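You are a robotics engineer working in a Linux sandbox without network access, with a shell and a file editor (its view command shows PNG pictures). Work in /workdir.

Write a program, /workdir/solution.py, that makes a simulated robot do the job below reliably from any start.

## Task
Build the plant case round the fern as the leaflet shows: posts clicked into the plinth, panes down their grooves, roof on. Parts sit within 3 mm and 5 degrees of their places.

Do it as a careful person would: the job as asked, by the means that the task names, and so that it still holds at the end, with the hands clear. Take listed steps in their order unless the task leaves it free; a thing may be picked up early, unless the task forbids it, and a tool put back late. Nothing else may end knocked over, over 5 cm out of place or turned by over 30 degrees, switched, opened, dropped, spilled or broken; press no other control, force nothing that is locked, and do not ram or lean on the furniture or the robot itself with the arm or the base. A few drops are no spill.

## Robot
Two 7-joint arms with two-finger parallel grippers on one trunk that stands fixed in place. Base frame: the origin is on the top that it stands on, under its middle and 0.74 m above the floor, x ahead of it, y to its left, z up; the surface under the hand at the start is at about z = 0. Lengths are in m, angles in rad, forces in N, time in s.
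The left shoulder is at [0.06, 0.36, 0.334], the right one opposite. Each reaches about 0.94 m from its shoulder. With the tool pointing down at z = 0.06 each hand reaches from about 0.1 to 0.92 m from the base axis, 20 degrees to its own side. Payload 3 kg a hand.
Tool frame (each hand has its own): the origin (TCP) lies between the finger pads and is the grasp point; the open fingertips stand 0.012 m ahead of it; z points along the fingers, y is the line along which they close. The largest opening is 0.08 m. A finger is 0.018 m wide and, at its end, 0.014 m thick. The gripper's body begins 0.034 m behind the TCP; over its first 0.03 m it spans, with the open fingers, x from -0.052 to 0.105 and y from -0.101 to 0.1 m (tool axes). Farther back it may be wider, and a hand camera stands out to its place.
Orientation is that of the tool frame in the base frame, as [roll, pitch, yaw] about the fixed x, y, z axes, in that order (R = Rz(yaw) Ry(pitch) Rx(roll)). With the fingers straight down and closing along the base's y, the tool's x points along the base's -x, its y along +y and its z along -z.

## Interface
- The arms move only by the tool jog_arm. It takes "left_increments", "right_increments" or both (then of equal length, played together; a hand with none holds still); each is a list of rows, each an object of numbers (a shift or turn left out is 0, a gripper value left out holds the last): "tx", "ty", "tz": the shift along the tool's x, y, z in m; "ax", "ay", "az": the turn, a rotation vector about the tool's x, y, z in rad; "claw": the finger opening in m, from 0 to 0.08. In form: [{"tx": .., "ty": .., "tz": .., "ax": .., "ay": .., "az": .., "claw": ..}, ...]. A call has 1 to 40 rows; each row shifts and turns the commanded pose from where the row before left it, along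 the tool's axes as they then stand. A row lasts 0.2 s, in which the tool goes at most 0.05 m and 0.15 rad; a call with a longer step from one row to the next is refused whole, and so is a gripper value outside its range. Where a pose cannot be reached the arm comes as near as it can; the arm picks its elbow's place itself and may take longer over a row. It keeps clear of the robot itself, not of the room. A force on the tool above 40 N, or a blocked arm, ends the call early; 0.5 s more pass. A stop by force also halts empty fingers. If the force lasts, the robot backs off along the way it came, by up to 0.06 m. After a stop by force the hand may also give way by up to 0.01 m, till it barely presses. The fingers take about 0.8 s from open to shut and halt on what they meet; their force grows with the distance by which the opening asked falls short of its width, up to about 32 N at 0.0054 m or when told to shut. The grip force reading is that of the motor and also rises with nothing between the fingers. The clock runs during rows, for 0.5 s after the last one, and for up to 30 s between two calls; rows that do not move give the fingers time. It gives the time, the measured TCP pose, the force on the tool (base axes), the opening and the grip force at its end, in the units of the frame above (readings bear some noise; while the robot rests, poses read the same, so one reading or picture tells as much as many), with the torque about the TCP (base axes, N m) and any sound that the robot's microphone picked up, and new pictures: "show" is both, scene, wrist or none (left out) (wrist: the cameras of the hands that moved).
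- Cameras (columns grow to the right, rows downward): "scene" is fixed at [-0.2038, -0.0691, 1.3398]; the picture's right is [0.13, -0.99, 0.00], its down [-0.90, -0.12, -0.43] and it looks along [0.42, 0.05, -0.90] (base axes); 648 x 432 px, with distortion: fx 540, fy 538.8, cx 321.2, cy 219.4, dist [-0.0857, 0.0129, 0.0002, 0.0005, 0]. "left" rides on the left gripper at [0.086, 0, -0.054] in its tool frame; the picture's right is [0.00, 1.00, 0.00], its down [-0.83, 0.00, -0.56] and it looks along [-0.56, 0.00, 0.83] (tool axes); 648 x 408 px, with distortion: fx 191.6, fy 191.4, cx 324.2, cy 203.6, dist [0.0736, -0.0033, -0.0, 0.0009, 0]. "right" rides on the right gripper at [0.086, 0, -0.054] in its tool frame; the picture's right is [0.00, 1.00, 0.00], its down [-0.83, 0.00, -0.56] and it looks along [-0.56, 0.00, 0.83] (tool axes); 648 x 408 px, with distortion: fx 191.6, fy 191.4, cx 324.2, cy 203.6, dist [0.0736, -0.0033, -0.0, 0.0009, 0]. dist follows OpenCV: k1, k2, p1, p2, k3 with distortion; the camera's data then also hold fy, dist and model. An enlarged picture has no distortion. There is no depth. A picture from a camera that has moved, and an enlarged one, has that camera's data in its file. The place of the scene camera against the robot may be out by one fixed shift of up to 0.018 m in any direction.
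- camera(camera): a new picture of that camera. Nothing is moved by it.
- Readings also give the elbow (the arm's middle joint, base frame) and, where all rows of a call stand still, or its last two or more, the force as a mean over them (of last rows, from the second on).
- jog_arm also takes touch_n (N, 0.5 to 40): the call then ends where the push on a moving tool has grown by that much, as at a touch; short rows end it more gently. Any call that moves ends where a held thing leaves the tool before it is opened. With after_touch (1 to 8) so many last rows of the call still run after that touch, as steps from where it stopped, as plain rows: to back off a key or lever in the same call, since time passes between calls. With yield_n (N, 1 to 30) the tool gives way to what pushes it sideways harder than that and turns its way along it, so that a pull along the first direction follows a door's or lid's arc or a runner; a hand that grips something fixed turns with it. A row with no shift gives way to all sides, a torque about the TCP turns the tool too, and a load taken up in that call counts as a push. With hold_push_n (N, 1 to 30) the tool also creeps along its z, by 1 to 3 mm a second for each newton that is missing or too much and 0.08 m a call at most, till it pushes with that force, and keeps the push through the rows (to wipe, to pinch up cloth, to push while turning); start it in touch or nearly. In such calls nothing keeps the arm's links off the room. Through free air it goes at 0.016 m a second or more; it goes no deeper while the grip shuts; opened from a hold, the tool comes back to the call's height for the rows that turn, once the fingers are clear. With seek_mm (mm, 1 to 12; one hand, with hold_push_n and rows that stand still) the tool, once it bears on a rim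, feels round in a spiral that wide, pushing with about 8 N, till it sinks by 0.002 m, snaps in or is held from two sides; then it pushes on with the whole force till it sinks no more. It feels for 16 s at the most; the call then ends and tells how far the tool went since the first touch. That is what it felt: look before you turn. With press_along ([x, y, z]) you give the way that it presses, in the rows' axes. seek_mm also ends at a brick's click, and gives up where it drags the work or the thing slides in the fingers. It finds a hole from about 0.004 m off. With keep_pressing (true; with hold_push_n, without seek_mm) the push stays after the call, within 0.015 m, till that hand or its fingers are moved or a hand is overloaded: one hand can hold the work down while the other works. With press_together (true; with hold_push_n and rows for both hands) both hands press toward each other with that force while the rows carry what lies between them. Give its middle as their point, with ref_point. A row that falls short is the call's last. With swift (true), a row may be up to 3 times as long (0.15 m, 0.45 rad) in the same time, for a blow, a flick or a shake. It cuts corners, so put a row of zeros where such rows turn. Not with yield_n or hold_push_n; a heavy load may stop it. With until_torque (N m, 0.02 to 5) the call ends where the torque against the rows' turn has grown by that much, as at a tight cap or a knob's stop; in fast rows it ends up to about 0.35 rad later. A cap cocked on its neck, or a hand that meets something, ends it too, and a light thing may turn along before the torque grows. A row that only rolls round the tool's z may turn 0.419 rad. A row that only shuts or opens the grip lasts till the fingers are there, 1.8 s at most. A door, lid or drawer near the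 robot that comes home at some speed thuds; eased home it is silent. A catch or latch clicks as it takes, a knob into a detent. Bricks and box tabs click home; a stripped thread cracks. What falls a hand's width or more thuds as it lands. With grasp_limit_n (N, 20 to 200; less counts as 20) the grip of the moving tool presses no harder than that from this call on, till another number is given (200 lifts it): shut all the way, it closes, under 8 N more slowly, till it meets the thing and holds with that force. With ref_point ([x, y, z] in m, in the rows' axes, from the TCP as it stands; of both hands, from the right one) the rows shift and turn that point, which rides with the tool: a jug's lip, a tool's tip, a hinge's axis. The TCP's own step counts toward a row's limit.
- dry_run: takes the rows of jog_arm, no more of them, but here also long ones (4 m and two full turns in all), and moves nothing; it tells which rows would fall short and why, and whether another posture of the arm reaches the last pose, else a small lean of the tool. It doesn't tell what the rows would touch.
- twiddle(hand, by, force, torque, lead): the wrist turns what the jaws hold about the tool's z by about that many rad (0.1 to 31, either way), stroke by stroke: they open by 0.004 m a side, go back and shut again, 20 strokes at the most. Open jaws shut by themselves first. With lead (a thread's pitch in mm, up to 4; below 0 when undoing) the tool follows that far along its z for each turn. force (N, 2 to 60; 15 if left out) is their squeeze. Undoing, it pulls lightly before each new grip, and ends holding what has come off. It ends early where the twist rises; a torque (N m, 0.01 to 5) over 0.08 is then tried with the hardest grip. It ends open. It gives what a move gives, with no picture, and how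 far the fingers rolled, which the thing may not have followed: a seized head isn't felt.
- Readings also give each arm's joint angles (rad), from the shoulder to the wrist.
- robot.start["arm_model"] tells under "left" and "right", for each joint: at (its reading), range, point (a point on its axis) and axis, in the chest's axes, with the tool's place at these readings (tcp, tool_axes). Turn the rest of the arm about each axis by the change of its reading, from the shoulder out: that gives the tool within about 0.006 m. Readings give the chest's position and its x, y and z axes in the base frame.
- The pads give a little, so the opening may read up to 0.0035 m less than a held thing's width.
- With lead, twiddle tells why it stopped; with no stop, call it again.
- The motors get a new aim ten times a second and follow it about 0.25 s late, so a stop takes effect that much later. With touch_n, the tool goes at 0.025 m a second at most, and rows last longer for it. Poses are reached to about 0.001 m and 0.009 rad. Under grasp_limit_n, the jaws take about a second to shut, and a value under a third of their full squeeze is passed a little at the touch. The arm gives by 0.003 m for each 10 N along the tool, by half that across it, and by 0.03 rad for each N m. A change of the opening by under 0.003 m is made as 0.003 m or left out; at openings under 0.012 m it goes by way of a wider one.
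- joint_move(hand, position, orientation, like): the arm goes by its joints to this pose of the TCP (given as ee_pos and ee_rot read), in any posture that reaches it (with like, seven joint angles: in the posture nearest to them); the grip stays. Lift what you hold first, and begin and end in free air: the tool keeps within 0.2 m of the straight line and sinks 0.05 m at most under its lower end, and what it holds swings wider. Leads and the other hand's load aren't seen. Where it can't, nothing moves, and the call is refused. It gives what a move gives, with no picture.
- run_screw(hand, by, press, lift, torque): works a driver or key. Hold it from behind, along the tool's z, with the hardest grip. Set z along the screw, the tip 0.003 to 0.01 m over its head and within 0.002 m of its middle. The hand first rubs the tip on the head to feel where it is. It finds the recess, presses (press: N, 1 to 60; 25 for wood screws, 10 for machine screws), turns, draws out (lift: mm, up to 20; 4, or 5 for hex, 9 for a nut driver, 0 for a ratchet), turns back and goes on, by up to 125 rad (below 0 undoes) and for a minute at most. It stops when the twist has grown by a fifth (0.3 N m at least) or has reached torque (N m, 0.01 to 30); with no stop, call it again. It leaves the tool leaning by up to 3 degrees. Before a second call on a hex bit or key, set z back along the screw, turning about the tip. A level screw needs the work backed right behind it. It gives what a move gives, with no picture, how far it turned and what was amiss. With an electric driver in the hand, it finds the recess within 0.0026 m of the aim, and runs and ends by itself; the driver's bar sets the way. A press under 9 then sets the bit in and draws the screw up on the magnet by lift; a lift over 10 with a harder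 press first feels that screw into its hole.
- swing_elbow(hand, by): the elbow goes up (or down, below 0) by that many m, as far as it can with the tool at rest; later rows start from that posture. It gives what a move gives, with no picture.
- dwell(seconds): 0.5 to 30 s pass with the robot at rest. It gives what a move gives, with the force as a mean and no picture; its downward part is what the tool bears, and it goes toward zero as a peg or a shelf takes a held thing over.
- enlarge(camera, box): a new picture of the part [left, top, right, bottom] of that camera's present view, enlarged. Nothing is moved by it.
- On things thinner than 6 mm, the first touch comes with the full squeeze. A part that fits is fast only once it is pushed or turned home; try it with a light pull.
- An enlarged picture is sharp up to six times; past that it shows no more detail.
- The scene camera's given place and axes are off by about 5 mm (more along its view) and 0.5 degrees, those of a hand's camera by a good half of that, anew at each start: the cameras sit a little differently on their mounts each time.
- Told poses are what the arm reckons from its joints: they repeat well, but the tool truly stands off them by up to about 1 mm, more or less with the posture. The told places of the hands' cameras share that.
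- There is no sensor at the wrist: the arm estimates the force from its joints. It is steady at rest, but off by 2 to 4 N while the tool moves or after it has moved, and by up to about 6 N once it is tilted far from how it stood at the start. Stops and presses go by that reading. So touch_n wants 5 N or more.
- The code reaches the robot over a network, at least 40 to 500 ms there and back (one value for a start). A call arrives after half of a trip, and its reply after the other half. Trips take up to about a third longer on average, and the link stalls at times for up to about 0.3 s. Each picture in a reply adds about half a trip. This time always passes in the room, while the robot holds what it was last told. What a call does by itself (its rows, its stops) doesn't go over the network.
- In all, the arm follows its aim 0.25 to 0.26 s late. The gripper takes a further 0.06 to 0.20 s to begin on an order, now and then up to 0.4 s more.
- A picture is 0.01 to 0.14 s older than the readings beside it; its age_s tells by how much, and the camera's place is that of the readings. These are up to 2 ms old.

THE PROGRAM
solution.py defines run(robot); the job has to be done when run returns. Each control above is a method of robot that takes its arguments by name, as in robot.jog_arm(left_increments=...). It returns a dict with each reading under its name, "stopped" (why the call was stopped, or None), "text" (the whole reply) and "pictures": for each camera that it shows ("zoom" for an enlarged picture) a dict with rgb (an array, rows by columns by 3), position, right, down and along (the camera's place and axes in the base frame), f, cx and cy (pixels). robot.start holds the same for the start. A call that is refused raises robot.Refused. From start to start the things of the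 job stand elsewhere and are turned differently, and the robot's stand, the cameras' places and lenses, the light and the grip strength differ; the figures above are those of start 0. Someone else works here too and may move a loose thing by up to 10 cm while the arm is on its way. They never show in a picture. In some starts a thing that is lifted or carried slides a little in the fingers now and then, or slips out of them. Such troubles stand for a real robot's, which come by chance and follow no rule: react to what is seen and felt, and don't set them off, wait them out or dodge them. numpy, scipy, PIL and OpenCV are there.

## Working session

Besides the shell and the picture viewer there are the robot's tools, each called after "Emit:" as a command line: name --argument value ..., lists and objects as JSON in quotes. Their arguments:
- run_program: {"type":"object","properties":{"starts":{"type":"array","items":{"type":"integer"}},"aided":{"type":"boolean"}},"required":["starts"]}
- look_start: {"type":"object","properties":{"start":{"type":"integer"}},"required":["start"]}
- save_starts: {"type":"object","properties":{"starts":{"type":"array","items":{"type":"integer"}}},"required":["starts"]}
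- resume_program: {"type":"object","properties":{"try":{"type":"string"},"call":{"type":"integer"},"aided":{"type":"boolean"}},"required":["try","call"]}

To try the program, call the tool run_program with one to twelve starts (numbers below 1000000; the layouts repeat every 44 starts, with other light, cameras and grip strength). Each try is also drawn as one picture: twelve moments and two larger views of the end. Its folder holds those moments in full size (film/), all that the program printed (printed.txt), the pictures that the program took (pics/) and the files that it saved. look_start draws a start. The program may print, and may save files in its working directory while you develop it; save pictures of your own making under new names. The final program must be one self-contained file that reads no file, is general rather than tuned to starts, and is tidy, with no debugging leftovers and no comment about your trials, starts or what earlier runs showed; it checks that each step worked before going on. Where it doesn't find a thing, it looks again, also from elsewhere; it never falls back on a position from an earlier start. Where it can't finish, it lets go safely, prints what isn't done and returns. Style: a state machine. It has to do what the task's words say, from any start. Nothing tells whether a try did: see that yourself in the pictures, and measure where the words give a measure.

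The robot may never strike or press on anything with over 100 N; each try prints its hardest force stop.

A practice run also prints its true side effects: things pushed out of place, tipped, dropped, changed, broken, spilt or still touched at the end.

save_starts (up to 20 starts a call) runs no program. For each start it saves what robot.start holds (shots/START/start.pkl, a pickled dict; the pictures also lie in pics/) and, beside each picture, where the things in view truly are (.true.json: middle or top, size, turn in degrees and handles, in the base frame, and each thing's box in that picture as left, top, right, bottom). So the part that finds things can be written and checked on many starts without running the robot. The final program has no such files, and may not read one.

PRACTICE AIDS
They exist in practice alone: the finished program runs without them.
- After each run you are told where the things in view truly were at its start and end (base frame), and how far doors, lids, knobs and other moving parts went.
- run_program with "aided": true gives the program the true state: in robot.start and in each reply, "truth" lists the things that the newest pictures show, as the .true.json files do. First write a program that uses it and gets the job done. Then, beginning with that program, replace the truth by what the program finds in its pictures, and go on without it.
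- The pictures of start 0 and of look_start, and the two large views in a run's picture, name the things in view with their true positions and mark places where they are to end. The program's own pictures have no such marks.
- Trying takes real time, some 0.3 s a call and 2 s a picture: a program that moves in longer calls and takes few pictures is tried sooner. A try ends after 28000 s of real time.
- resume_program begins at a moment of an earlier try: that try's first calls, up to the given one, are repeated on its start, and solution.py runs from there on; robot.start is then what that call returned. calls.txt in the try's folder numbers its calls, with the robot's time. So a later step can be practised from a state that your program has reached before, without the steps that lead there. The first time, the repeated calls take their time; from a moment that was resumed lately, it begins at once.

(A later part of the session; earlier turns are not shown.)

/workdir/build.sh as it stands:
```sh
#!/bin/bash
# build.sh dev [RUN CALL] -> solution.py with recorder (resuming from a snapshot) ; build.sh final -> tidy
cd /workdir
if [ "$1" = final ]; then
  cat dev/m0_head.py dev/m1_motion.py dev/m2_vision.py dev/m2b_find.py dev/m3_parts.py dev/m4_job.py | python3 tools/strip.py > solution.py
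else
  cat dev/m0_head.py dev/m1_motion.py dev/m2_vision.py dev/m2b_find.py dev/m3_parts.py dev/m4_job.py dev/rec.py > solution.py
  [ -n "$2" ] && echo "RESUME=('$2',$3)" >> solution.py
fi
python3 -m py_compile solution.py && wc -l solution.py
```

```bash
cd /workdir && cat dev/m3_parts.py
```

```text
# ---------------------------------------------------------------- the parts

@dataclass(eq=False)
class Grip:
    pose: np.ndarray    # of the tool, in the part's frame
    width: float        # of what the fingers hold
    cost: float = 0.0
    squeeze: float = 200
    skew: float = 0.0   # the hand comes turned by this much, and the closing fingers turn the part
    play: tuple = None  # if it is not the usual one for the part
    pinch: bool = False     # the fingertips rest on the part as they close

    @property
    def open_pose(self):
        return self.pose @ upright((0, 0, 0), self.skew * DEG)

    def holds_at(self, opening):
        return abs(opening - self.width) <= min(0.003, 0.6 * self.width)


@dataclass(eq=False)
class Kind:
    """A kind of part. Its frame has the origin under its middle and z along its height."""
    name: str
    shape: Shape
    tiers: list         # boxes that cover it, the widest first: half length, half width, height
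    period: int         # degrees about z after which it is the same again
    marks: np.ndarray
    rests: list         # the ways in which it may stand
    least_merit: float  # of its colours' score times its edges' support, seen from afar
    grips: list
    opening: float      # of the fingers round it
    seats: list         # in the plinth's frame
    depth: float        # how far it sinks into a seat
    rise: float         # how far over a seat it is brought at first
    vantage: tuple = (0.0, 0.006)       # how far back from a seat's mouth, and how far over it, both are seen well
    play: tuple = (2, 0.4, 2, 0.7, 3, 0.7)      # doubt of how it sits in the fingers: mm and degrees, in the tool's axes
    slips: list = ()            # the swings (degrees) and slides between the pads that the hand's camera can tell apart
    falls: list = ()            # the ways in which it may lie after a fall
    spare_grips: list = ()      # grips with which it can only be laid aside, or passed to the other hand
    slant: float = 0.55         # the sine of the steepest line along which the fingers may close on it

    @property
    def size(self):
        return np.max(self.tiers, 0)

    @property
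    def corners(self):
        x, y, z = self.size
        return np.array(list(product((-x, x), (-y, y), (0, z))))

    @property
    def balls(self):
        """Middles of balls of BALL radius that fill it."""
        halves = np.maximum(self.size * [1, 1, 0.5] - 0.01, 0)
        spans = [np.linspace(-half, half, 1 + int(np.ceil(half / 0.014))) for half in halves]
        return np.array(list(product(*spans))) + UP * self.size[2] / 2

    def standoff(self, tool):
        """From where the hand comes to a grip, and where it goes from it: from the side if it lies that flat."""
        if self in PANES:
            return tool @ frame(-EZ * 0.07)
        return tool @ frame(-EZ * 0.06) if lean_of(tool) < 125 * DEG else shifted(tool, UP * 0.07)

    def hand_fits(self, tool, blocks, opening=None):
        """Whether the hand has room at a pose, with its fingers closing level enough and not pointing up."""
        balls = hand_balls(self.opening if opening is None else opening)
        return (tool[2, 2] < 0.1 and abs(tool[2, 1]) < self.slant
                and (block_distance(carry(tool, balls[:, :3]), blocks) - balls[:, 3]).min() > -0.002)


LYING = turn(EY * 90 * DEG)
FERN = Kind(
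    "fern", fern_shape(), [(0.0275, 0.0275, 0.051), (0.0245, 0.0245, 0.101)], 15, FERN_MARKS,
    rests=[frame(UP * 0.004), frame(UP * PLINTH_TOP)] + turned(frame(UP * 0.028, LYING), 360, 15), least_merit=0.09,
    grips=[Grip(hand_down(UP * 0.042, 0, tilt * DEG), 0.0542, cost, 20) for tilt, cost in ((65, 0.0), (61, 1.5), (72, 2.0))]
    + [Grip(hand_down(UP * height, 0, tilt * DEG), 0.049, 12, 20)
       for height, tilt in ((0.076, 0), (0.081, 22), (0.083, 42))],
    opening=0.074, seats=[frame(UP * PLINTH_TOP)], depth=0.0076, rise=0.075, play=(0.03, 0.01, 0.03, 0.01, 0.05, 0.01),
    spare_grips=[Grip(hand_down(UP * height, 0, tilt * DEG) @ upright(-EZ * back, roll), width, cost)
                 for height, tilt, back, width, cost in ((0.042, 100, 0, 0.0542, 0), (0.02, 100, 0, 0.0495, 1),
                                                         (0.02, 128, 0, 0.0495, 1), (0.042, 90, 0.007, 0.0542, 3))
                 for roll in (0, np.pi)])


def lying_grip(height, tilt, cost, skew=0.0, spare=0.002):
    """A grip on a lying post that keeps the fingertips off the bench."""
    back = 0.012 * abs(np.sin(tilt * DEG)) + 0.009 * abs(np.cos(tilt * DEG)) - 0.009 + spare
    pose = hand_down([np.sign(tilt) * back, 0, height], 0, tilt * DEG)
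    return Grip(pose, 0.018, cost, skew=skew, play=(0.25, 0.6, 0.25, 0.8, 0.1, 0.8))


FLAT_GRIP = lying_grip(0.126, -45, 8)
POST = Kind(
    "post", post_shape(), [(0.009, 0.009, POST_HEIGHT)], 90, POST_MARKS, rests=[frame(UP * 0.01)], least_merit=0.2,
    grips=[Grip(hand_down(UP * height, 0, tilt * DEG), 0.018, cost) for height, tilt, cost in (
        (0.122, 0, 0.5), (0.122, 20, 0), (0.124, 40, 0.5), (0.135, 25, 3), (0.135, 45, 3.5), (0.124, -25, 4))]
    + [FLAT_GRIP, lying_grip(0.11, -52, 9)],
    opening=0.04, seats=[frame([*SOCKET * corner, PLINTH_TOP - PEG_HEIGHT]) for corner in CORNERS], depth=PEG_HEIGHT, rise=0.17,
    play=(0.25, 0.6, 0.25, 0.8, 1.3, 0.8),
    falls=[rest for height in (0.012, 0.025) for rest in turned(frame([-0.08, 0, height], LYING), 180, 4)],
    spare_grips=[lying_grip(height, tilt, 30 * abs(height - 0.08) + abs(skew) / 8 + 300 * spare, skew, spare)
                 for spare, skew, height, tilt in product((0.002, 0.008), (0, -28, 28), (0.08, 0.125, 0.028), (-90, 90))])


def rail_grips(half):
    """A pane's rail stands a little proud of the glass, so the fingertips can pinch it on a pane that lies."""
    return [Grip(frame([share * (half - 0.022), 0.015, 0.124], np.c_[side * EX, side * EZ, -EY] @ turn(EY * tilt * DEG)),
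                 0.013, 3 + 2 * abs(share) + abs(tilt) / 4, pinch=True)
            for tilt, share, side in product((0, -25, 25), (0, -0.5, 0.5, -1, 1), (-1, 1))]


def face_grips(half):
    """Grips on a pane's faces, from all round: each at the corner or along the edge that it comes to first."""
    reach = np.array([half, 0, PANE_HEIGHT / 2]) - [0.018, 0, 0.018]
    tools = [(hand_down(UP * PANE_HEIGHT / 2 + reach * spot, 0, tilt * DEG), np.array(spot))
             for tilt, spot in product(range(0, 360, 30), product((-1, 0, 1), [0], (-1, 0, 1)))]
    return [Grip(tool, 0.006, np.abs(spot).sum()) for tool, spot in tools if -spot @ tool[:3, 2] > np.abs(tool[:3, 2]).sum() - 0.01]


LONG_PANE, SHORT_PANE = (Kind(
    name, pane_shape(half), [(half, 0.004, PANE_HEIGHT)], 180, pane_marks(half),
    rests=turned(frame(UP * BOARD), 180, 5), least_merit=0.15,
    grips=[Grip(hand_down([0.0545 - half, 0, 0.107]), 0.004)],      # under the rail, where the camera sees the pane's end
    opening=0.024, seats=[upright((side * x, side * y, PLINTH_TOP), yaw) for side in (1, -1)],
    depth=POST_HEIGHT - PEG_HEIGHT, rise=0.18, vantage=(0.009, 0.015), slips=[(swing, 0) for swing in range(-32, 33, 8)],
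    falls=turned(frame(UP * BOARD), 180, 5), spare_grips=rail_grips(half) + face_grips(half), slant=0.75)
    for name, half, x, y, yaw in (("long pane", 0.0745, 0, SOCKET[1], 0), ("short pane", 0.0545, SOCKET[0], 0, 90 * DEG)))
ROOF = Kind(
    "roof", roof_shape(),
    [(0.094 - 0.0125 * k, 0.074 - 0.014 * k, 0.018 + 0.008 * k) for k in range(5)] + [(0.012, 0.012, 0.076)],
    180, ROOF_MARKS,
    rests=turned(frame(UP * BOARD), 180, 4), least_merit=0.15,
    grips=[Grip(hand_down(UP * 0.065, yaw * DEG), 0.022, cost)      # the camera best sees past its long side
           for yaw, cost in ((90, 0), (50, 6), (130, 6), (0, 8))],
    opening=0.05, seats=[frame(UP * POST_HEIGHT)], depth=0.007, rise=0.052, vantage=(0.035, 0.015),
    slips=[(0, 0), (-7, 0), (7, 0), (0, 0.006), (0, 0.012)], falls=turned(frame(UP * 0.154), 180, 4))
PANES = (LONG_PANE, SHORT_PANE)
RACKS = {POST: ((0.03, 0.03), 0.027), **dict.fromkeys(PANES, ((0.042, 0.015), 0.037))}      # half sizes, height
BOARD_HALF = (0.16, 0.15)
BOARD_BEYOND = {(POST,): 0.105, PANES: -0.0365}     # how far a board's middle lies beyond the middle of the row on it
KINDS = [FERN, POST, LONG_PANE, SHORT_PANE, ROOF]       # in the leaflet's order


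def room_taken(kind, pose, margin=0.0):
    """Upright blocks that cover a part."""
    level = upright(pose[:3, 3] * [1, 1, 0], np.arctan2(*pose[1::-1, np.argmin(np.abs(pose[2, ::2])) * 2]))
    blocks = []
    for x, y, z in kind.tiers:
        corners = carry(inverse(level) @ pose, list(product((-x, x), (-y, y), (0, z))))
        low, high = corners.min(0), corners.max(0)
        blocks.append(block(level @ frame((low + high) / 2), (high - low)[:2] / 2, high[2], radius=margin))
    return blocks


def board_under(row, beyond):
    """The board that carries a row of parts, as a block without top or bottom."""
    middles = np.array([part.middle for part in row])
    along = np.linalg.svd(middles - middles.mean(0))[2][0]
    yaw = wrap(np.arctan2(along[1], along[0]), 90 * DEG)
    return block(upright(middles.mean(0), yaw) @ frame(EX * beyond), BOARD_HALF, 1, -1)


def doubt(across, up, lean, spin):
    return np.array([across, across, up, lean * DEG, lean * DEG, spin * DEG])


def nearest_turn(kind, pose, like):
    """Of the poses in which the part looks as it does at this one, the one that is nearest to another."""
    twist = yaw_of(inverse(pose) @ like)
    return pose @ upright((0, 0, 0), twist if kind is FERN else twist - wrap(twist, kind.period * DEG))


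@dataclass
class Way:
    """How the hand gets to a part at a pose, and away with it; or back the other way."""
    cost: float
    index: int = 0              # which of the poses it serves
    pose: np.ndarray = None     # of the part, turned as the grip needs it
    posture: np.ndarray = None  # where the way begins


LIFT = 0.05     # a part is drawn up this far from where it was taken


def best_way(arm, kind, grip, poses, blocks, rise=None, extra=None, lift=LIFT, **how):
    """The cheapest way for an arm to take a part from one of the poses or, from a rise above it, to put it there."""
    options = [(k, pose @ upright((0, 0, 0), yaw * DEG)) for k, pose in enumerate(poses) for yaw in range(0, 360, kind.period)]
    options = [(k, pose) for k, pose in options if kind.hand_fits(pose @ grip, blocks)]
    if not options:
        return Way(np.inf)
    ways = [[shifted(pose @ grip, UP * (rise or lift)), pose @ grip, kind.standoff(pose @ grip)] for _, pose in options]
    costs, postures = arm.postures([way[::-1] for way in ways] if rise else ways, blocks, kind.opening, NO_LOAD, **how)
    costs += [10 * abs(way[1][2, 1]) + (extra[k] if extra else 0) for way, (k, _) in zip(ways, options)]
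    best = np.argmin(costs)
    return Way(costs[best], *options[best], postures[best])


class Part(Body):
    def __init__(self, kind, pose):
        super().__init__(kind.shape, pose)
        self.kind, self.seat, self.origin = kind, None, pose
        self.flat = False       # it lies with its whole length on a level surface
        self.taken = None       # its pose in the hand, by the grip and by what was felt since
        self.play = None        # the doubt of that

    @property
    def middle(self):
        return carry(self.pose, UP * self.kind.size[2] / 2)

    @property
    def lies(self):
        return lean_of(self.pose) > 30 * DEG

    @property
    def askew(self):
        """It lies, or is a pane that does not stand straight."""
        return lean_of(self.pose) > (2.5 if self.kind in PANES else 30) * DEG

    @property
    def fallen(self):
        return lean_of(self.origin) > 30 * DEG

    @property
    def may_lean(self):
        """A fern on the plinth may stand with one edge on the ring."""
        return self.kind is FERN and not self.lies and self.pose[2, 3] > 0.015

    @property
    def surroundings(self):
        return carry(self.pose, self.kind.corners * [1.2, 1.2, 1 + 0.3 * self.lies] - UP * 0.015 * self.lies)

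    def has_room_for(self, grip, blocks):
        return any(self.kind.hand_fits(self.pose @ upright((0, 0, 0), yaw * DEG) @ grip.open_pose, blocks)
                   for yaw in range(0, 360, self.kind.period))

    def from_behind(self, way):
        """Poses of the shut hand from which it pushes the lying part along a level way."""
        balls, own = carry(self.pose, self.kind.balls), room_taken(self.kind, self.pose)
        across = np.cross(UP, way)
        for share in (0, -0.4, 0.4):
            line = self.middle + share * np.ptp(balls @ across) * across - np.arange(0, 0.15, 0.002)[:, None] * way
            near = line[block_distance(line, own) < 0.009]
            touch = (near[-1] if len(near) else line[0]) + UP * 0.012
            for yaw, tilt in product(range(0, 360, 30), (0, 25, -25, 50, -50)):
                start = hand_down(touch - 0.009 * way, yaw * DEG, tilt * DEG)
                if self.kind.hand_fits(start, own, 0):
                    yield start

    def from_above(self):
        """Poses of the shut hand just over the glass of a lying pane."""
        balls, own = hand_balls(0), room_taken(self.kind, frame())
        for x, z, yaw in product((0, -0.025, 0.025), (0.065, 0.04, 0.09), range(0, 360, 30)):
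            start = hand_down(carry(self.pose, [x, 0, z]) + UP * 0.02, yaw * DEG)
            if (block_distance(carry(inverse(self.pose) @ start, balls[:, :3]), own) - balls[:, 3]).min() > -0.002:
                yield start

    def square_up(self):
        """A lying post has two faces upright, and one that lies flat is level."""
        axis = unit(self.pose[:3, 2] * [1, 1, not self.flat])
        side = unit(np.cross(UP, axis))
        pose = frame(self.middle - axis * POST_HEIGHT / 2, np.c_[np.cross(side, axis), side, axis])
        self.pose = nearest_turn(POST, pose, self.pose)

    def guesses(self):
        """The poses in which it would look much the same from afar."""
        if self.may_lean:
            leans = [frame(rotation=turn(15 * DEG * np.array(axis))) for axis in round_about(1, 0)]
            return [self.pose] + [self.pose @ frame(UP * 0.04) @ lean @ frame(-UP * 0.037) for lean in leans]
        if self.kind in PANES and self.askew:
            return [self.pose, self.pose @ frame(UP * PANE_HEIGHT, turn(EY * np.pi))]
        if self.kind is not POST or self.lies:
            return [self.pose]
        return [self.pose @ upright((0, 0, 0), twist * DEG) for twist in (0, -30, 30)]

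    def locate(self, views, guesses, others=(), scales=(1, 0.4)):
        """Fits the loose part to the views, from the best of the guesses."""
        kind = self.kind
        if self.askew:
            spread = doubt(0.004, 0.002, 0.3, 5) if self.flat else doubt(0.004, 0.004, 6, 5)
        elif kind in (FERN, ROOF):
            spread = doubt(0.004, 0.004, 4 if self.may_lean else 1.5, 0 if kind is FERN else 5)
        else:
            spread = doubt(0.004, 0.0015, 0.7, 10 if kind is POST else 5)
        shape = pane_shape(kind.size[0], foot=True) if kind in PANES and self.askew else kind.shape
        bodies = [Body(shape, guess) for guess in guesses]
        for body, scale in product(bodies, scales):
            body.doubt = scale * spread
            FIT(Fit(views, [body], others).run())
        best = max(bodies, key=lambda body: body.support)
        self.pose, self.support = nearest_turn(kind, best.pose, self.pose), best.support
        if kind is POST and self.lies:
            ends = [self.pose, self.pose @ frame(UP * (POST_HEIGHT + PEG_HEIGHT), turn(EY * np.pi))]
            self.pose = max(ends, key=lambda pose: self.peg_evidence(views, pose))

    def peg_evidence(self, views, pose):
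        """Only its peg tells one end of a post from the other."""
        peg = Body(peg_shape(), pose, doubt(0.0003, 0.0003, 0.3, 0.3))
        peg.shape.edges = peg.shape.edges[peg.shape.edges[..., 2].min(1) < 0.001]
        Fit(views, [peg], [Body(self.shape, pose)]).run()
        return peg.seen * (peg.support - 0.2)

    def spot_in_hand(self, view, holder):
        """Finds a held pane by its green frame in a view of the other hand, however far it has swung and slid."""
        marks = frame_marks(self.kind.size[0])
        swung = [frame(rotation=turn(EY * swing * DEG)) @ self.taken for swing in range(-60, 61, 3)]
        slides = np.array(list(product(np.arange(-0.07, 0.07, 0.004), [0], np.arange(-0.02, 0.04, 0.004))))
        points = np.array([carry(pose, marks[:, :3]) + slides[:, None] for pose in swung])
        pixels = view.pixels(carry(inverse(view.camera) @ holder.pose, points)).reshape(-1, len(marks), 2)
        scores = pick_pixels(cv2.GaussianBlur(colour_layers(view)[..., GREEN], (0, 0), 1.2), pixels) @ marks[:, 4]
        swing, slide = divmod(scores.argmax(), len(slides))
        self.pose = shifted(swung[swing], slides[slide])

    def locate_across(self, views, holder):
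        """Fits a held pane to views of the other hand."""
        body = Body(pane_shape(self.kind.size[0], foot=True), holder.pose @ self.pose)
        for scale in (1, 0.4):
            body.doubt = scale * doubt(0.0025, 0.0025, 2, 2)
            FIT(Fit(views, [body], [Body(gripper_shape(holder.opening), holder.pose)]).run())
        self.pose, self.support = inverse(holder.pose) @ body.pose, body.support

    def locate_in_hand(self, view):
        """Fits the held part to a view. Between the pads it may have slid down or swung, but no more than that."""
        if not self.kind.slips:
            self.pose = self.taken
            return
        change = self.pose @ inverse(self.taken)
        guesses = [frame(change[:3, 3] * [1, 0, 1], turn(EY * turn_of(change[:3, :3])[1])) @ self.taken]
        guesses += [frame(rotation=turn(EY * swing * DEG)) @ self.taken @ frame(-UP * slide) for swing, slide in self.kind.slips]
        bodies = [Body(self.shape, guess, self.play, held=True) for guess in guesses]
        for body in bodies:
            Fit([view], [body]).run()
        bodies[0].support += 0.02
        self.pose = max(bodies, key=lambda body: body.support).pose
```

```bash
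cd /workdir && cat dev/m0_head.py dev/m1_motion.py
```

```text
"""Builds the plant case round the fern: fern, four posts, long panes, short panes, roof."""
from collections import Counter, deque
from contextlib import suppress
from dataclasses import dataclass
from functools import lru_cache, partial
from itertools import islice, product

import cv2
import numpy as np
from scipy.ndimage import gaussian_filter
from scipy.sparse.csgraph import dijkstra
from scipy.spatial.distance import cdist
from scipy.spatial.transform import Rotation

UP = np.array([0.0, 0.0, 1.0])
EX, EY, EZ = np.eye(3)
DEG = np.pi / 180


class Trouble(Exception):
    """A step did not work; the state machine looks again and tries anew."""


class NoWay(Trouble):
    """An arm has no free way to a posture; it has touched nothing."""


# ---------------------------------------------------------------- frames

def turn(vector):
    return Rotation.from_rotvec(vector).as_matrix()


def turn_of(matrix):
    return Rotation.from_matrix(matrix).as_rotvec()


def frame(position=(0, 0, 0), rotation=np.eye(3)):
    out = np.eye(4)
    out[:3, :3], out[:3, 3] = rotation, position
    return out


def upright(position, yaw=0.0):
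    return frame(position, turn(UP * yaw))


def shifted(pose, by):
    return frame(pose[:3, 3] + by, pose[:3, :3])


def carry(pose, points):
    return np.asarray(points) @ pose[:3, :3].T + pose[:3, 3]


def inverse(pose):
    return frame(-pose[:3, :3].T @ pose[:3, 3], pose[:3, :3].T)


def between(a, b, share):
    spin = turn_of(b[:3, :3] @ a[:3, :3].T)
    return frame(a[:3, 3] + share * (b[:3, 3] - a[:3, 3]), turn(spin * share) @ a[:3, :3])


def gap(a, b):
    """Distance and angle between two poses."""
    return np.linalg.norm(a[:3, 3] - b[:3, 3]), np.linalg.norm(turn_of(a[:3, :3] @ b[:3, :3].T))


def yaw_of(pose):
    return np.arctan2(pose[1, 0], pose[0, 0])


def lean_of(pose):
    return np.arccos(np.clip(pose[2, 2], -1, 1))


def unit(vector):
    return vector / np.linalg.norm(vector, axis=-1, keepdims=True)


def wrap(angle, period=2 * np.pi):
    return (angle + period / 2) % period - period / 2


def hand_down(position, yaw=0.0, tilt=0.0):
    """Fingers down, closing along y turned by yaw; a tilt lifts the camera's side."""
    return frame(position, turn(UP * yaw) @ np.diag([-1.0, 1.0, -1.0]) @ turn(EY * tilt))


# ---------------------------------------------------------------- kinematics and planning

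SIDE_LIMIT = 0.68       # the arms keep within this of the middle, on either side
JOINT_MARGIN = np.array([0.06, 0.06, 0.06, 0.03, 0.06, 0.06, 0.06])
HOME = np.array([0.0, -0.5, 0.0, 2.3, 0.0, 1.3, 0.0])
PARKED = np.array([0.0, -0.7, 0.0, 1.7, 0.0, 1.5, 0.0])
NO_LOAD = np.zeros((0, 4))
BALL = 0.016            # a load is covered by balls of this radius
BOARD = 0.009
MOST_SLIDE = 0.028      # a held part may hang lower than it was taken by this much


def block(pose, half, top, bottom=0.0, radius=0.0):
    """An upright obstacle: a rectangle, rounded by a radius, between two heights."""
    return [pose[0, 3], pose[1, 3], yaw_of(pose), half[0], half[1], radius, bottom, top]


CAMERA_MAST = [block(frame(), (0.09, 0.035), 0.13, radius=0.02),
               block(frame([-0.06, 0, 0]), (0.04, 0.015), 0.4, radius=0.02),
               block(frame([-0.13, 0, 0]), (0.06, 0.015), 1.0, radius=0.02),
               block(frame(), (0.2, 0.15), 1.4, 1.0)]
ROUND_MAST = block(frame(), (0.09, 0.035), 0.3, radius=0.08)       # the robot may refuse to go so near
BEHIND = block(frame([-0.45, 0, 0]), (0.3, 1.0), 0.36)      # no camera sees there, so no hand goes there


def block_distance(points, blocks):
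    """Distance of points (..., 3) from the nearest of the blocks."""
    x, y, yaw, half_x, half_y, radius, bottom, top = np.array(blocks).T
    dx, dy, z = points[..., :1] - x, points[..., 1:2] - y, points[..., 2:]
    along = np.abs(dx * np.cos(yaw) + dy * np.sin(yaw)) - half_x
    across = np.abs(dy * np.cos(yaw) - dx * np.sin(yaw)) - half_y
    side = np.hypot(np.maximum(along, 0), np.maximum(across, 0)) - radius
    height = np.maximum(z - top, bottom - z)
    inside = np.minimum(np.maximum(side + np.minimum(np.maximum(along, across), 0), height), 0)
    return (np.hypot(np.maximum(side, 0), np.maximum(height, 0)) + inside).min(-1)


def hand_balls(opening):
    """Balls (x, y, z, radius) in the tool frame that cover the gripper; the first four are the fingers."""
    balls = [(0, side * (opening / 2 + out), z, radius) for out, z, radius in ((0.006, 0.003, 0.01), (0.015, -0.02, 0.014))
             for side in (-1, 1)]
    balls += [(0, y, z, 0.025) for y in np.linspace(-0.08, 0.08, 7) for z in (-0.056, -0.09, -0.125)]
    balls += [(x, y, -0.042, 0.009) for x in (-0.012, 0.012) for y in np.linspace(-0.094, 0.094, 11)]
    balls += [(0.086, 0, -0.06, 0.022), (0.05, 0, -0.08, 0.014), (-0.037, 0, -0.072, 0.025), (0, 0, -0.145, 0.048)]
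    return np.array(balls)


class Chain:
    """Kinematics of one arm, for many postures at once."""

    def __init__(self, start, hand):
        model = start["arm_model"][hand]
        chest = frame(start["chest position"], np.array(start["chest axes"]).T)
        self.zero = np.array(model["at"])
        self.low, self.high = np.array(model["range"]).T + [JOINT_MARGIN, -JOINT_MARGIN]
        self.points = carry(chest, model["point"])
        self.axes = unit(np.array(model["axis"]) @ chest[:3, :3].T)
        self.tool = frame(carry(chest, model["tcp"]), turn(turn_of(chest[:3, :3] @ np.array(model["tool_axes"]).T)))
        self.skew = np.array([np.cross(np.eye(3), axis) for axis in self.axes])
        shoulder, _, upper, elbow, wrist, _, flange = self.points
        forearm = self.axes[4] * np.sign(self.axes[4] @ (wrist - elbow))
        balls = [(2, shoulder + share * (upper - shoulder), 0.065) for share in (0.55, 0.8)]
        balls += [(2, elbow + side * 0.05 * self.axes[3], 0.07) for side in (-1, 1)]
        balls += [(4, wrist - back * forearm, 0.065) for back in (0.36, 0.28, 0.2)]
        balls += [(4, wrist - back * forearm + side * 0.06 * self.axes[5], 0.055)
                  for back in (0.12, 0.0) for side in (-1, 1)]
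        balls += [(5, wrist, 0.06)] + [(5, flange - back * self.tool[:3, 2], 0.045) for back in (0.02, 0.08, 0.135)]
        self.ball_link, self.ball_at, self.ball_radius = (np.array(column) for column in zip(*balls))
        self.column = block(frame(shoulder), (0, 0), shoulder[2] + 0.07, radius=0.101)

    def links(self, q):
        """How each link is turned and shifted against the model's own posture."""
        rot, shift = np.eye(3)[None], np.zeros((1, 3))
        rots, shifts = [], []
        for k, skew in enumerate(self.skew):
            angle = (q[:, k] - self.zero[k])[:, None, None]
            joint = np.eye(3) + np.sin(angle) * skew + (1 - np.cos(angle)) * (skew @ skew)
            shift = shift + (rot @ (self.points[k] - joint @ self.points[k])[..., None])[..., 0]
            rot = rot @ joint
            rots.append(rot)
            shifts.append(shift)
        return np.stack(rots, 1), np.stack(shifts, 1)

    def forward(self, q):
        """Tool poses and Jacobians."""
        rots, shifts = self.links(q)
        poses = np.tile(np.eye(4), (len(q), 1, 1))
        poses[:, :3, :3] = rots[:, 6] @ self.tool[:3, :3]
        poses[:, :3, 3] = rots[:, 6] @ self.tool[:3, 3] + shifts[:, 6]
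        axes = (rots @ self.axes[..., None])[..., 0]
        levers = poses[:, None, :3, 3] - (rots @ self.points[..., None])[..., 0] - shifts
        return poses, np.concatenate([np.cross(axes, levers), axes], 2).transpose(0, 2, 1)

    def pose(self, q):
        return self.forward(q[None])[0][0]

    def solve(self, q, goals, rounds, bounded=True):
        """Least joint motion from q to the goals: the postures, and which of them got there."""
        q = q.copy()
        for _ in range(rounds + 1):
            poses, jacobian = self.forward(q)
            error = np.hstack([goals[..., :3, 3] - poses[:, :3, 3],
                               turn_of(goals[..., :3, :3] @ poses[:, :3, :3].transpose(0, 2, 1))])
            step = self.least_step(jacobian, error)
            if bounded:
                free = ~(((q <= self.low) & (step < 0)) | ((q >= self.high) & (step > 0)))
                step = self.least_step(jacobian * free[:, None], error)
            q += step / np.maximum(1, np.abs(step).max(1, keepdims=True) / 0.5)
            if bounded:
                q = np.clip(q, self.low, self.high)
        return q, np.linalg.norm(error, axis=1) < 1e-3

    @staticmethod
    def least_step(jacobian, error):
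        transposed = jacobian.transpose(0, 2, 1)
        return (transposed @ np.linalg.solve(jacobian @ transposed + 1e-4 * np.eye(6), error[..., None]))[..., 0]

    def balls(self, q, on_tool):
        """Middles (postures, balls, 3) and radii of the arm's balls, then of those on the tool."""
        link = np.r_[self.ball_link, np.full(len(on_tool), 6)]
        at = np.vstack([self.ball_at, carry(self.tool, on_tool[:, :3])])
        rots, shifts = self.links(q)
        return (rots[:, link] @ at[..., None])[..., 0] + shifts[:, link], np.r_[self.ball_radius, on_tool[:, 3]]

    def untwisted(self, q):
        """The shoulder holds the upper arm in the same place in two ways: takes the one that is twisted less."""
        mirrored = q * [1, -1, 1, 1, 1, 1, 1]
        mirrored[:, [0, 2]] = wrap(q[:, [0, 2]] + np.pi)
        return np.where(np.abs(q[:, [0, 2]]).sum(1, keepdims=True) > np.pi, np.clip(mirrored, self.low, self.high), q)

    def slack(self, q):
        return np.minimum(q - self.low, self.high - q)


class Arm:
    """One arm: its readings, its planned ways through the room, and its grip."""

    def __init__(self, job, hand):
        self.job, self.hand = job, hand
        self.chain = Chain(job.reply, hand)
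        self.aim = self.pose            # the commanded pose
        self.mount = np.eye(4)          # how the camera truly sits, against its told place
        self.inward = np.array([0.3, -1.0 if hand == "left" else 1.0, -0.6])      # how it likes to point at the other hand
        self.load = NO_LOAD
        self.trail = deque([self.posture], 8)       # postures that it has lately gone through
        self.random = np.random.default_rng(0)

    @property
    def pose(self):
        reply = self.job.reply
        return frame(reply[self.hand + "_ee_pos"], Rotation.from_euler("xyz", reply[self.hand + "_ee_rot"]).as_matrix())

    @property
    def ahead(self):
        """The level direction toward the hand's camera."""
        return unit(self.pose[:3, 0] * [1, 1, 0])

    @property
    def posture(self):
        return np.array(self.job.reply[self.hand + "_joint angles"])

    @property
    def opening(self):
        return self.job.reply[self.hand + "_opening"]

    def clearance(self, q, blocks, opening=None, load=None, their_posture=None):
        """For each posture, the least free space round the arm, the hand and what it holds."""
        other, links = self.job.other(self), len(self.chain.ball_link)
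        tool = np.vstack([hand_balls(self.opening if opening is None else opening), self.load if load is None else load])
        at, radius = self.chain.balls(q, tool)
        floor = np.full(len(radius), BOARD)
        floor[links:links + 4] = -0.003
        free = np.minimum(block_distance(at, blocks + [other.chain.column]), at[..., 2] - floor)
        free = np.minimum(free, SIDE_LIMIT - np.abs(at[..., 1] - 0.04))
        free[:, 7:] = np.minimum(free[:, 7:], block_distance(at[:, 7:], [self.chain.column]))
        free -= radius
        free[:, :links] -= 0.01
        their_posture = other.posture if their_posture is None else their_posture
        their_at, their_radius = other.chain.balls(their_posture[None], np.vstack([hand_balls(other.opening), other.load]))
        their_radius[:links] += 0.015
        apart = (cdist(at.reshape(-1, 3), their_at[0]) - their_radius).min(1).reshape(len(q), -1) - radius
        apart[:, :links] -= 0.015
        ends = np.r_[np.arange(11, links), links + np.array([0, 5, 14, 23, 47]), len(radius) - 1]
        folded = np.linalg.norm(at[:, ends, None] - at[:, None, :2], axis=-1) - radius[ends, None] - radius[:2]
        return np.minimum(np.minimum(free, apart).min(1), folded.min((1, 2)))

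    def room_along(self, poses, blocks, load=None):
        """The least free space round the arm while the tool moves straight through these poses."""
        postures = [self.posture]
        for a, b in zip([self.pose] + poses, poses):
            for share in (0.25, 0.5, 0.75, 1.0):
                q, good = self.chain.solve(postures[-1][None], between(a, b, share)[None], 5, bounded=False)
                if not good[0] or self.chain.slack(q).min() < -0.025:
                    return -1.0
                postures.append(q[0])
        return self.clearance(np.array(postures[1:]), blocks, load=load).min()

    def postures(self, ways, blocks, opening=None, load=None, near=None, tries=24, room=0.002):
        """For each way (tool poses joined by straight moves): the cost and the best posture at its last pose."""
        count = len(ways)
        seeds = HOME + self.random.normal(size=(count, tries, 7)) * [0.6, 0.4, 0.8, 0.3, 1.0, 0.4, 1.5]
        near = self.posture if near is None else near
        seeds[:, 0] = near
        owner = np.repeat(np.arange(count), tries)
        starts = np.array([way[0] for way in ways])[owner]
        q = self.chain.solve(np.clip(seeds.reshape(-1, 7), self.chain.low, self.chain.high), starts, 26)[0]
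        q, good = self.chain.solve(self.chain.untwisted(q), starts, 3)
        q, owner = q[good], owner[good]
        strain, free = np.zeros(len(q)), np.ones(len(q))
        stages = [(0, 0.0)] + [(leg, share) for leg in range(1, len(ways[0])) for share in (0.25, 0.5, 0.75, 1.0)]
        for leg, share in stages:
            if not len(q):
                break
            if leg:
                goals = np.array([between(way[leg - 1], way[leg], share) for way in ways])
                q, good = self.chain.solve(q, goals[owner], 3, bounded=False)
                free[~good] = -1
            slack = self.chain.slack(q)
            strain = np.maximum(strain, (np.maximum(0, 1 - slack / [0.4, 0.3, 0.4, 0.15, 0.4, 0.3, 0.4]) ** 2).sum(1))
            free = np.minimum(free, self.clearance(q, blocks, opening, load, PARKED))
            keep = (free > room) & (slack.min(1) > -0.005)
            q, owner, strain, free = q[keep], owner[keep], strain[keep], free[keep]
        twist = np.linalg.norm((q - HOME)[:, [0, 2, 4]], axis=1)
        cost = (1.5 * strain + 3 * np.maximum(0, 1 - free / 0.025) ** 2 + 0.15 * np.linalg.norm(q - near, axis=1)
                + 0.3 * twist + 4 * np.clip(twist - 1.6, 0, 1))
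        costs, best = np.full(count, np.inf), np.zeros((count, 7))
        for k in np.argsort(-cost):
            costs[owner[k]], best[owner[k]] = cost[k], q[k]
        return costs, best

    def choose(self, ways, blocks, extra=0.0, **how):
        """The cheapest of the ways: its index and the posture at its last pose."""
        for tries in (24, 96):
            costs, best = self.postures(ways, blocks, tries=tries, **how)
            k = int(np.argmin(costs + extra))
            if np.isfinite(costs[k]):
                return k, best[k]
        raise NoWay("the %s arm has no free posture for this" % self.hand)

    def vias(self, ends, count, blocks, room):
        """Free postures to go by: some above either end and above the way it came, the others round the line between the ends."""
        near = np.vstack([np.repeat(ends, count // 4, 0), np.repeat(self.trail, count // 45, 0)])
        raised = self.chain.forward(near)[0]
        rise = self.random.uniform(0.02, 0.25, (len(near), 1))
        raised[:, :3, 3] += rise * (UP + self.random.normal(size=(len(near), 3)) * [0.35, 0.35, 0])
        spread = self.random.uniform(0.1, 0.7, (count, 1))
        vias = ends[0] + self.random.uniform(0.1, 0.9, (count, 1)) * (ends[1] - ends[0])
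        vias += (self.random.normal(size=vias.shape) + [0, -0.7, 0, -0.7, 0, 0.3, 0]) * spread
        vias = np.clip(np.vstack([self.chain.solve(near, raised, 8)[0], vias, self.trail]), self.chain.low, self.chain.high)
        return vias[self.clearance(vias, blocks) > 0.75 * room]

    def route(self, goal, blocks):
        """Postures to go through, straight in the joints, that keep the arm and its load clear."""
        nodes = np.array([self.posture, goal])
        for count, room in ((0, 0.02), (90, 0.02), (240, 0.02), (240, 0.01)):
            nodes = np.vstack([nodes, self.vias(nodes[:2], count, blocks, room)]) if count else nodes
            needs = np.minimum(self.clearance(nodes, blocks) - 0.003, room)

            @lru_cache(None)
            def free(a, b):
                share = np.linspace(0, 1, int(np.abs(nodes[b] - nodes[a]).max() / 0.04) + 6)
                need = np.minimum(room, np.minimum(needs[a] + 5 * room * share, needs[b] + 5 * room * (1 - share)))
                return all((self.clearance(nodes[a] + share[some, None] * (nodes[b] - nodes[a]), blocks) > need[some]).all()
                           for some in (slice(2, None, 5), slice(None)))

            lengths = np.linalg.norm(nodes[:, None] - nodes, axis=2) + 0.3
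            for _ in range(1 + 3 * count):
                onward, path = dijkstra(lengths, indices=1, return_predecessors=True)[1], [0]
                while path[-1] != 1:
                    path.append(onward[path[-1]])
                blocked = [leg for leg in zip(path, path[1:]) if not free(*leg)]
                if not blocked:
                    return nodes[path[1:]]
                for a, b in blocked:
                    lengths[a, b] = lengths[b, a] = 1e3
        raise NoWay("the %s arm has no free way" % self.hand)

    def travel(self, goal, blocks):
        """Goes to a posture along a checked route, in pieces in which the tool keeps near a straight line."""
        for end in self.route(goal, blocks):
            start = self.posture
            pieces = 1
            while not self.nearly_straight(start, end, pieces):
                pieces += 1
            for k in range(1, pieces + 1):
                self.swing(start + (end - start) * k / pieces)
            self.trail.append(end)

    def swing(self, q):
        """One joint move. A refused one is made in halves, and a short one in rows."""
        start, pose = self.posture, self.chain.pose(q)
        try:
            stopped = self.job.call("joint_move", hand=self.hand, position=pose[:3, 3].tolist(), like=q.tolist(),
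                                    orientation=Rotation.from_matrix(pose[:3, :3]).as_euler("xyz").tolist())["stopped"]
            self.aim = pose
        except self.job.robot.Refused:
            if np.abs(q - start).max() < 0.35:
                stopped = not self.move(pose)
            else:
                self.swing((start + q) / 2)
                if np.abs(q - self.posture).max() < 0.9 * np.abs(q - start).max():
                    return self.swing(q)
                stopped = True
        if stopped or gap(self.pose, pose)[0] > 0.01:
            self.aim = self.pose
            raise (Trouble if self.job.reply["stopped"] else NoWay)("the %s arm was stopped on its way" % self.hand)

    def nearly_straight(self, start, end, pieces):
        share = np.linspace(0, 1, 2 * pieces + 1)[:, None]
        path = self.chain.forward(start + share * (end - start))[0][:, :3, 3]
        bulge = path[1::2] - (path[:-1:2] + path[2::2]) / 2
        return np.linalg.norm(bulge, axis=1).max() < 0.12 and bulge[:, 2].min() > -0.03

    def jog(self, rows, **how):
        return self.job.call("jog_arm", **{self.hand + "_increments": rows}, **how)

    def move(self, goal, step=0.03, **how):
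        """Moves the tool straight to a pose; tells whether it got there."""
        start = self.aim
        distance, angle = gap(start, goal)
        count = int(min(40, max(1, np.ceil(distance / step), np.ceil(angle / 0.12))))
        rows = []
        for k in range(count):
            change = inverse(between(start, goal, k / count)) @ between(start, goal, (k + 1) / count)
            values = np.r_[change[:3, 3], turn_of(change[:3, :3])].round(6)
            rows.append(dict(zip(("tx", "ty", "tz", "ax", "ay", "az"), values.tolist())))
        self.aim = goal
        stopped = self.jog(rows, **how)["stopped"]
        if stopped:
            line = goal[:3, 3] - start[:3, 3]
            self.aim = between(start, goal, (self.pose - start)[:3, 3] @ line / max(line @ line, 1e-8))
        distance, angle = gap(self.pose, self.aim)
        if distance > 0.006 or angle > 0.05:
            self.aim = self.pose
            return False
        return not stopped

    def lift(self, height, step=0.02, **how):
        return self.move(shifted(self.aim, UP * height), step, **how)

    def touch(self, pose, most):
        """Goes to a pose, and slowly on along the fingers till their tips touch."""
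        if self.move(pose, 0.01, touch_n=8):
            self.move(pose @ frame(EZ * most), 0.001, touch_n=5)

    def steer(self, held, target):
        """Brings a pose that rides with the tool to above a target, and slowly down; tells whether it met nothing."""
        above = target[:3, 3] + UP * np.clip((self.pose @ held - target)[2, 3], 0, MOST_SLIDE)
        spin = target[:3, :3] @ (self.pose @ held)[:3, :3].T
        if np.linalg.norm(turn_of(spin)) < 0.007:       # the joints stick, so tiny turns are left out
            spin = np.eye(3)
        return (self.move(frame(above, spin @ (self.aim @ held)[:3, :3]) @ inverse(held), 0.02, touch_n=12)
                and self.move(frame(target[:3, 3] - self.pose[:3, :3] @ held[:3, 3], self.aim[:3, :3]), 0.003, touch_n=10))

    def settle(self, held, target):
        """The arm stands a little off its aim: shifts the aim till the readings show the pose over the target."""
        for _ in range(3):
            miss = (target - self.pose @ held)[:3, 3] * [1, 1, 0]
            if np.linalg.norm(miss) > 0.0003:
                self.move(shifted(self.aim, np.clip(miss, -0.002, 0.002)))

    def carries(self, points):
        self.load = np.c_[points, np.full(len(points), BALL)]

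    def grip(self, opening, squeeze=200):
        self.jog([{"claw": float(opening)}], grasp_limit_n=squeeze)
        return self.opening
```

```bash
cd /workdir && cat dev/exP2.py; cat dev/rec.py
```

```text
# experiment: a pane goes first; it is gripped badly (MODE swing) or dropped (MODE drop); ends when it is held well
def approach(j):
    global MODE,OFFSET
    r=j.robot
    if not hasattr(j,'K'):
        if MODE=='mix': MODE='swing' if np.random.default_rng(_hash(r)+1).random()<.35 else 'drop'
        if MODE=='drop': OFFSET=None
        else:
            for k in PANES: k.grips[0].width=.006
        g=np.random.default_rng(_hash(r)); j.K=PANES[g.integers(2)]; j.passed=0
        if MODE=='drop': j.drop=dict(kind=j.K.name,nth=0,frac=g.uniform(.15,.95)); print(j.drop)
        KINDS.remove(j.K); KINDS.insert(0,j.K); j.keep=(j.racks,j.boards,j.row)
    j.racks,j.boards,j.row=j.keep
    if MODE=='drop' and j.drop.get('done'):
        if not any(p.askew for p in j.loose if p.kind is j.K) and not j.missing(j.K): print('it stands'); return None
        j.loose_all=list(j.loose); kept=[p for p in j.loose if p.kind is j.K and not p.askew]
        for p in kept: p.kind=Kind(**{**j.K.__dict__})
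    snapshot(j); return _ap(j)
Job.approach=approach
_lu=Job.line_up; _to=Job.take_over
def take_over(j,*a): j.passed+=1; return _to(j,*a)
Job.take_over=take_over
def line_up(j):
    if not j.passed and MODE=='swing' and j.proved is None: return j.present
    j.call('camera',camera='scene'); TRACE('end',j.part); print('held well after',j.passed); return None
Job.line_up=line_up

# ---- development only: records pictures and calls
import pickle, time, sys, warnings; warnings.simplefilter('ignore')
np.set_printoptions(precision=4,suppress=True,linewidth=200)
LOG=open('log.txt','w'); REC=[None]
def _pp(p): return '%s rot %s'%(np.round(p[:3,3]*1000,1),np.round(Rotation.from_matrix(p[:3,:3]).as_euler('xyz',degrees=True),2))
def _s(x):
    if isinstance(x,Body): return '<%s %s%s sup %.2f/%.0f>'%(x.kind.name if hasattr(x,'kind') else 'case','held ' if x.held else '',_pp(x.pose),x.support,x.seen)
    if isinstance(x,np.ndarray) and x.shape==(4,4): return _pp(x)
    if isinstance(x,(float,np.floating)): return '%.4f'%x
    return str(x)
NAMES={'fern':'potted button fern','post':'corner post','roof':'hipped roof','long pane':'long pane','short pane':'short pane','case':'slate plinth'}
def TRACE(*a):
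    print('  #',*[_s(x) for x in a],file=LOG,flush=True)
    r=REC[0]
    for x in a:
        if isinstance(x,Body) and r.last.get('truth'):
            k=getattr(x,'kind',None); P=r.job.arm.pose@x.pose if x.held else x.pose; c=carry(P,[0,0,k.size[2]/2 if k else .015])
            T=[t for t in r.last['truth'] if t['name']==NAMES[k.name if k else 'case']]
            if T:
                t=min(T,key=lambda t:np.linalg.norm(t['centre']-c))
                print('    truth',t['name'],t['centre'],'yaw',t['yaw'],'tilt',t['tilt'],'mine-true',np.round((c-t['centre'])*1000,1),'yaw %.1f tilt %.1f'%(yaw_of(P)/DEG,lean_of(P)/DEG),file=LOG,flush=True)
def FIT(f):
    r=REC[0]
    pickle.dump([(t.view.n,t.pixels,(lambda w,s:s*np.exp(-(w/t.sigma)**2/4))(*t.match(np.zeros(len(f.state)),3))) for t in f.last],open('f%03d.pkl'%r.n,'wb'))
    return f
_vi=View.__init__
def _vi2(s,*a): _vi(s,*a); s.n=REC[0].n
View.__init__=_vi2
class Recorder:
    def __init__(s,robot):
        s.robot=robot; s.start=robot.start; s.Refused=robot.Refused; s.last=dict(robot.start); s.n=0; s.job=None; REC[0]=s; s.seen={}
    def __getattr__(s,name):
        def call(**kw):
            f=sys._getframe(1); names=[]
            while f: names.append(f.f_code.co_name); f=f.f_back
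            label=names[names.index('run')-1]
            s.n+=1
            try: r=getattr(s.robot,name)(**kw)
            except s.Refused as e: print(s.n,label,name,'REFUSED',e,{k:np.round(v,2) for k,v in kw.items() if k in('position','like')},'from',np.round(s.last[kw['hand']+'_joint angles'],2) if 'hand' in kw else '',file=LOG,flush=True); s.n-=1; raise
            s.last={**s.last,**r}
            for cam,pic in (r.get('pictures') or {}).items():
                p=dict(pic); p['rgb']=cv2.imencode('.png',pic['rgb'][:,:,::-1])[1]; hand=kw.get('camera',cam); j=s.job
                state=dict(plinth=j.plinth and j.plinth.pose,part=j.part and (j.part.kind.name,j.part.pose,j.part.held),built=[(b.kind.name,b.seat) for b in j.built],loose=[(b.kind.name,b.pose) for b in j.loose])
                pickle.dump(dict(pic=p,hand=hand,label=label,state=state,mount=next((a.mount for a in j.arms if a.hand==hand),np.eye(4)),rep={k:v for k,v in s.last.items() if k not in('pictures','arm_model','text')}),open('v%03d.pkl'%s.n,'wb'))
            h=kw.get('hand') or ('left' if 'left_increments' in kw else 'right' if 'right_increments' in kw else None)
            how={k:v for k,v in kw.items() if k in('touch_n','box','camera')}
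            if h:
                A=[a for a in s.job.arms if a.hand==h][0]; E=(np.array(r[h+'_ee_pos'])-(kw['position'] if 'position' in kw else A.aim[:3,3]))*1000
                how['e']=' '.join('%.1f'%e for e in E)
            if h: print(s.n,label,name[:3],h,'t',r['t'],r[h+'_ee_pos'],r[h+'_ee_rot'],'F',r[h+'_contact_force'],'o',r[h+'_opening'],how or '',(r['stopped'] or '').split(';')[0][:130],'HEARD '+r['heard'] if r.get('heard') else '',file=LOG,flush=True)
            else: print(s.n,label,name,how,'HEARD '+r['heard'] if r.get('heard') else '',file=LOG,flush=True)
            return r
        return call
_print=print
def print(*a,**k):
    _print(*a,**k)
    if 'file' not in k: _print('!!',*a,file=LOG,flush=True)
def _hash(r): return int(abs(sum(r.start['left_ee_pos']))*1e4)+int(r.start['pictures']['scene']['rgb'].sum())%1000
_tk=Job.take
def take(j):
    if OFFSET and j.part.kind in PANES and j.part in j.loose and j.seating and not j.part.askew:
        g=np.random.default_rng(_hash(j.robot)+j.robot.n); x,sw=OFFSET[g.integers(len(OFFSET))]; print('test offset',x,sw); G=j.grip.pose
        j.part.pose=j.part.pose@frame(EX*x+EZ*abs(sw)*.0003)@G@frame(rotation=turn(EY*sw*DEG))@inverse(G)
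        j.arm.move(j.part.kind.standoff(j.part.pose@j.grip.pose))
    return _tk(j)
Job.take=take; OFFSET=None
RESUME=None; FIRST='approach'; DROP=None; UNTIL=None
_sw=Arm.swing
def swing(a,q):
    j=a.job; D=j.__dict__.get('drop')
    if D and j.holds() and j.part.kind.name==D['kind'] and sum(b.kind is j.part.kind for b in j.built)==D['nth'] and not D.get('done'):
        D['done']=True
        p0=a.pose; _sw(a,a.posture+(q-a.posture)*D['frac']); v=a.pose[:3,:3].T@unit(a.pose[:3,3]-p0[:3,3])*0.012
        c=min(.08,j.grip.width+.016); a.jog([dict(tx=v[0],ty=v[1],tz=v[2],claw=c) for c in (c,c,c,c)]); a.aim=a.pose; a.grip(0.0)
        raise Trouble('dropped by the test')
    _sw(a,q)
Arm.swing=swing
def snapshot(j):
    ix=lambda L,x:[k for k,y in enumerate(L) if y is x][0]
    pickle.dump(dict(names=[k.name for k in KINDS],start=j.robot.start,plinth=j.plinth.pose,room=j.room,leaflet=j.leaflet,row=j.row,racks=j.racks,boards=j.boards,loose=[(ix(KINDS,p.kind),p.pose) for p in j.loose],built=[(ix(KINDS,p.kind),ix(p.kind.seats,p.seat),p.pose) for p in j.built],
        arms=[(a.mount,a.aim) for a in j.arms],n=j.robot.n,arm=j.arm and ix(j.arms,j.arm),last={k:v for k,v in j.robot.last.items() if k!='pictures'}) | dict(start=None),open('s%03d.pkl'%j.robot.n,'wb'))
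_ap=Job.approach
def approach(j):
    snapshot(j)
    if UNTIL and len(j.built)>=(UNTIL if UNTIL>0 else j.until) and not any(p.lies for p in j.loose) and not any(map(j.missing,KINDS)): print('enough'); return None
    return _ap(j)
Job.approach=approach
_rc=Job.recover
def recover(j):
    import traceback
    return _rc(j)
def _wrap(name):
    f=getattr(Job,name)
    def g(j,*a):
        try: return f(j,*a)
        except (ValueError,IndexError):
            import traceback; traceback.print_exc(file=LOG); raise
    g.__name__=name; g.__code__=g.__code__.replace(co_name=name); setattr(Job,name,g)
for _n in 'survey present inspect take_over sight push carry_over'.split(): _wrap(_n)
def run(robot):
    r=Recorder(robot)
    if RESUME:
        S=pickle.load(open('/workdir/runs/%s/s%03d.pkl'%RESUME,'rb')); r.start=pickle.load(open('/workdir/runs/%s/start.pkl'%RESUME[0],'rb')); r.last={**S['last'],**r.last}; r.n=S['n']
    pickle.dump(r.start,open('start.pkl','wb'))
    j=Job(r); r.job=j
    if DROP:
        g=np.random.default_rng(int(abs(sum(r.start['left_ee_pos']))*1e4)+int(r.start['pictures']['scene']['rgb'].sum())%1000); K=[k for k in KINDS if k.name==DROP][0]
        j.drop=dict(kind=DROP,nth=int(g.integers(min(2,len(K.seats)))),frac=g.uniform(.2,.7)); j.until=sum(len(k.seats) for k in KINDS[:KINDS.index(K)])+j.drop['nth']+1; print(j.drop)
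    if RESUME:
        j.reply={**j.reply,**r.last}; j.plinth=Body(plinth_shape(),S['plinth']); j.leaflet=S.get('leaflet') or leaflet_blocks(S['room'][0][0]-.095,S['room'][0][1],S['room'][0][4]); j.row=S['row'] if 'row' in S else np.array([S['corner'][0][0]-.81,S['corner'][1][1]+.8]); j.racks=S.get('racks') or [block(p,*RACKS[KINDS[k]]) for k,p in pickle.load(open('/workdir/runs/%s/s031.pkl'%RESUME[0],'rb'))['loose'] if KINDS[k] in RACKS]; j.loose=[Part(KINDS[k],p) for k,p in S['loose']]; j.calibrated=list(j.arms)
        j.boards=S.get('boards') or [board_under([Part(KINDS[k],p) for k,p in pickle.load(open('/workdir/runs/%s/s031.pkl'%RESUME[0],'rb'))['loose'] if KINDS[k] in kinds],beyond) for kinds,beyond in BOARD_BEYOND.items()]
        for k,s,p in S['built']: b=Part(KINDS[k],p); b.seat=KINDS[k].seats[s]; j.built.append(b)
        for a,(m,aim) in zip(j.arms,S['arms']): a.mount,a.aim=m,aim
        j.arm=None if S['arm'] is None else j.arms[S['arm']]; j.begin=getattr(j,FIRST)
    j.run(); import resource; print('t',r.last['t'],'calls',r.n,'cpu %.0f'%time.process_time(),'MB',resource.getrusage(0).ru_maxrss//1024)
```

```bash
cd /workdir && ./build.sh dev && cat dev/exP2.py >> solution.py && echo "MODE='drop'; OFFSET=None; MOST_TROUBLES=7" >> solution.py && python3 -m py_compile solution.py
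```

```text
2327 solution.py
```

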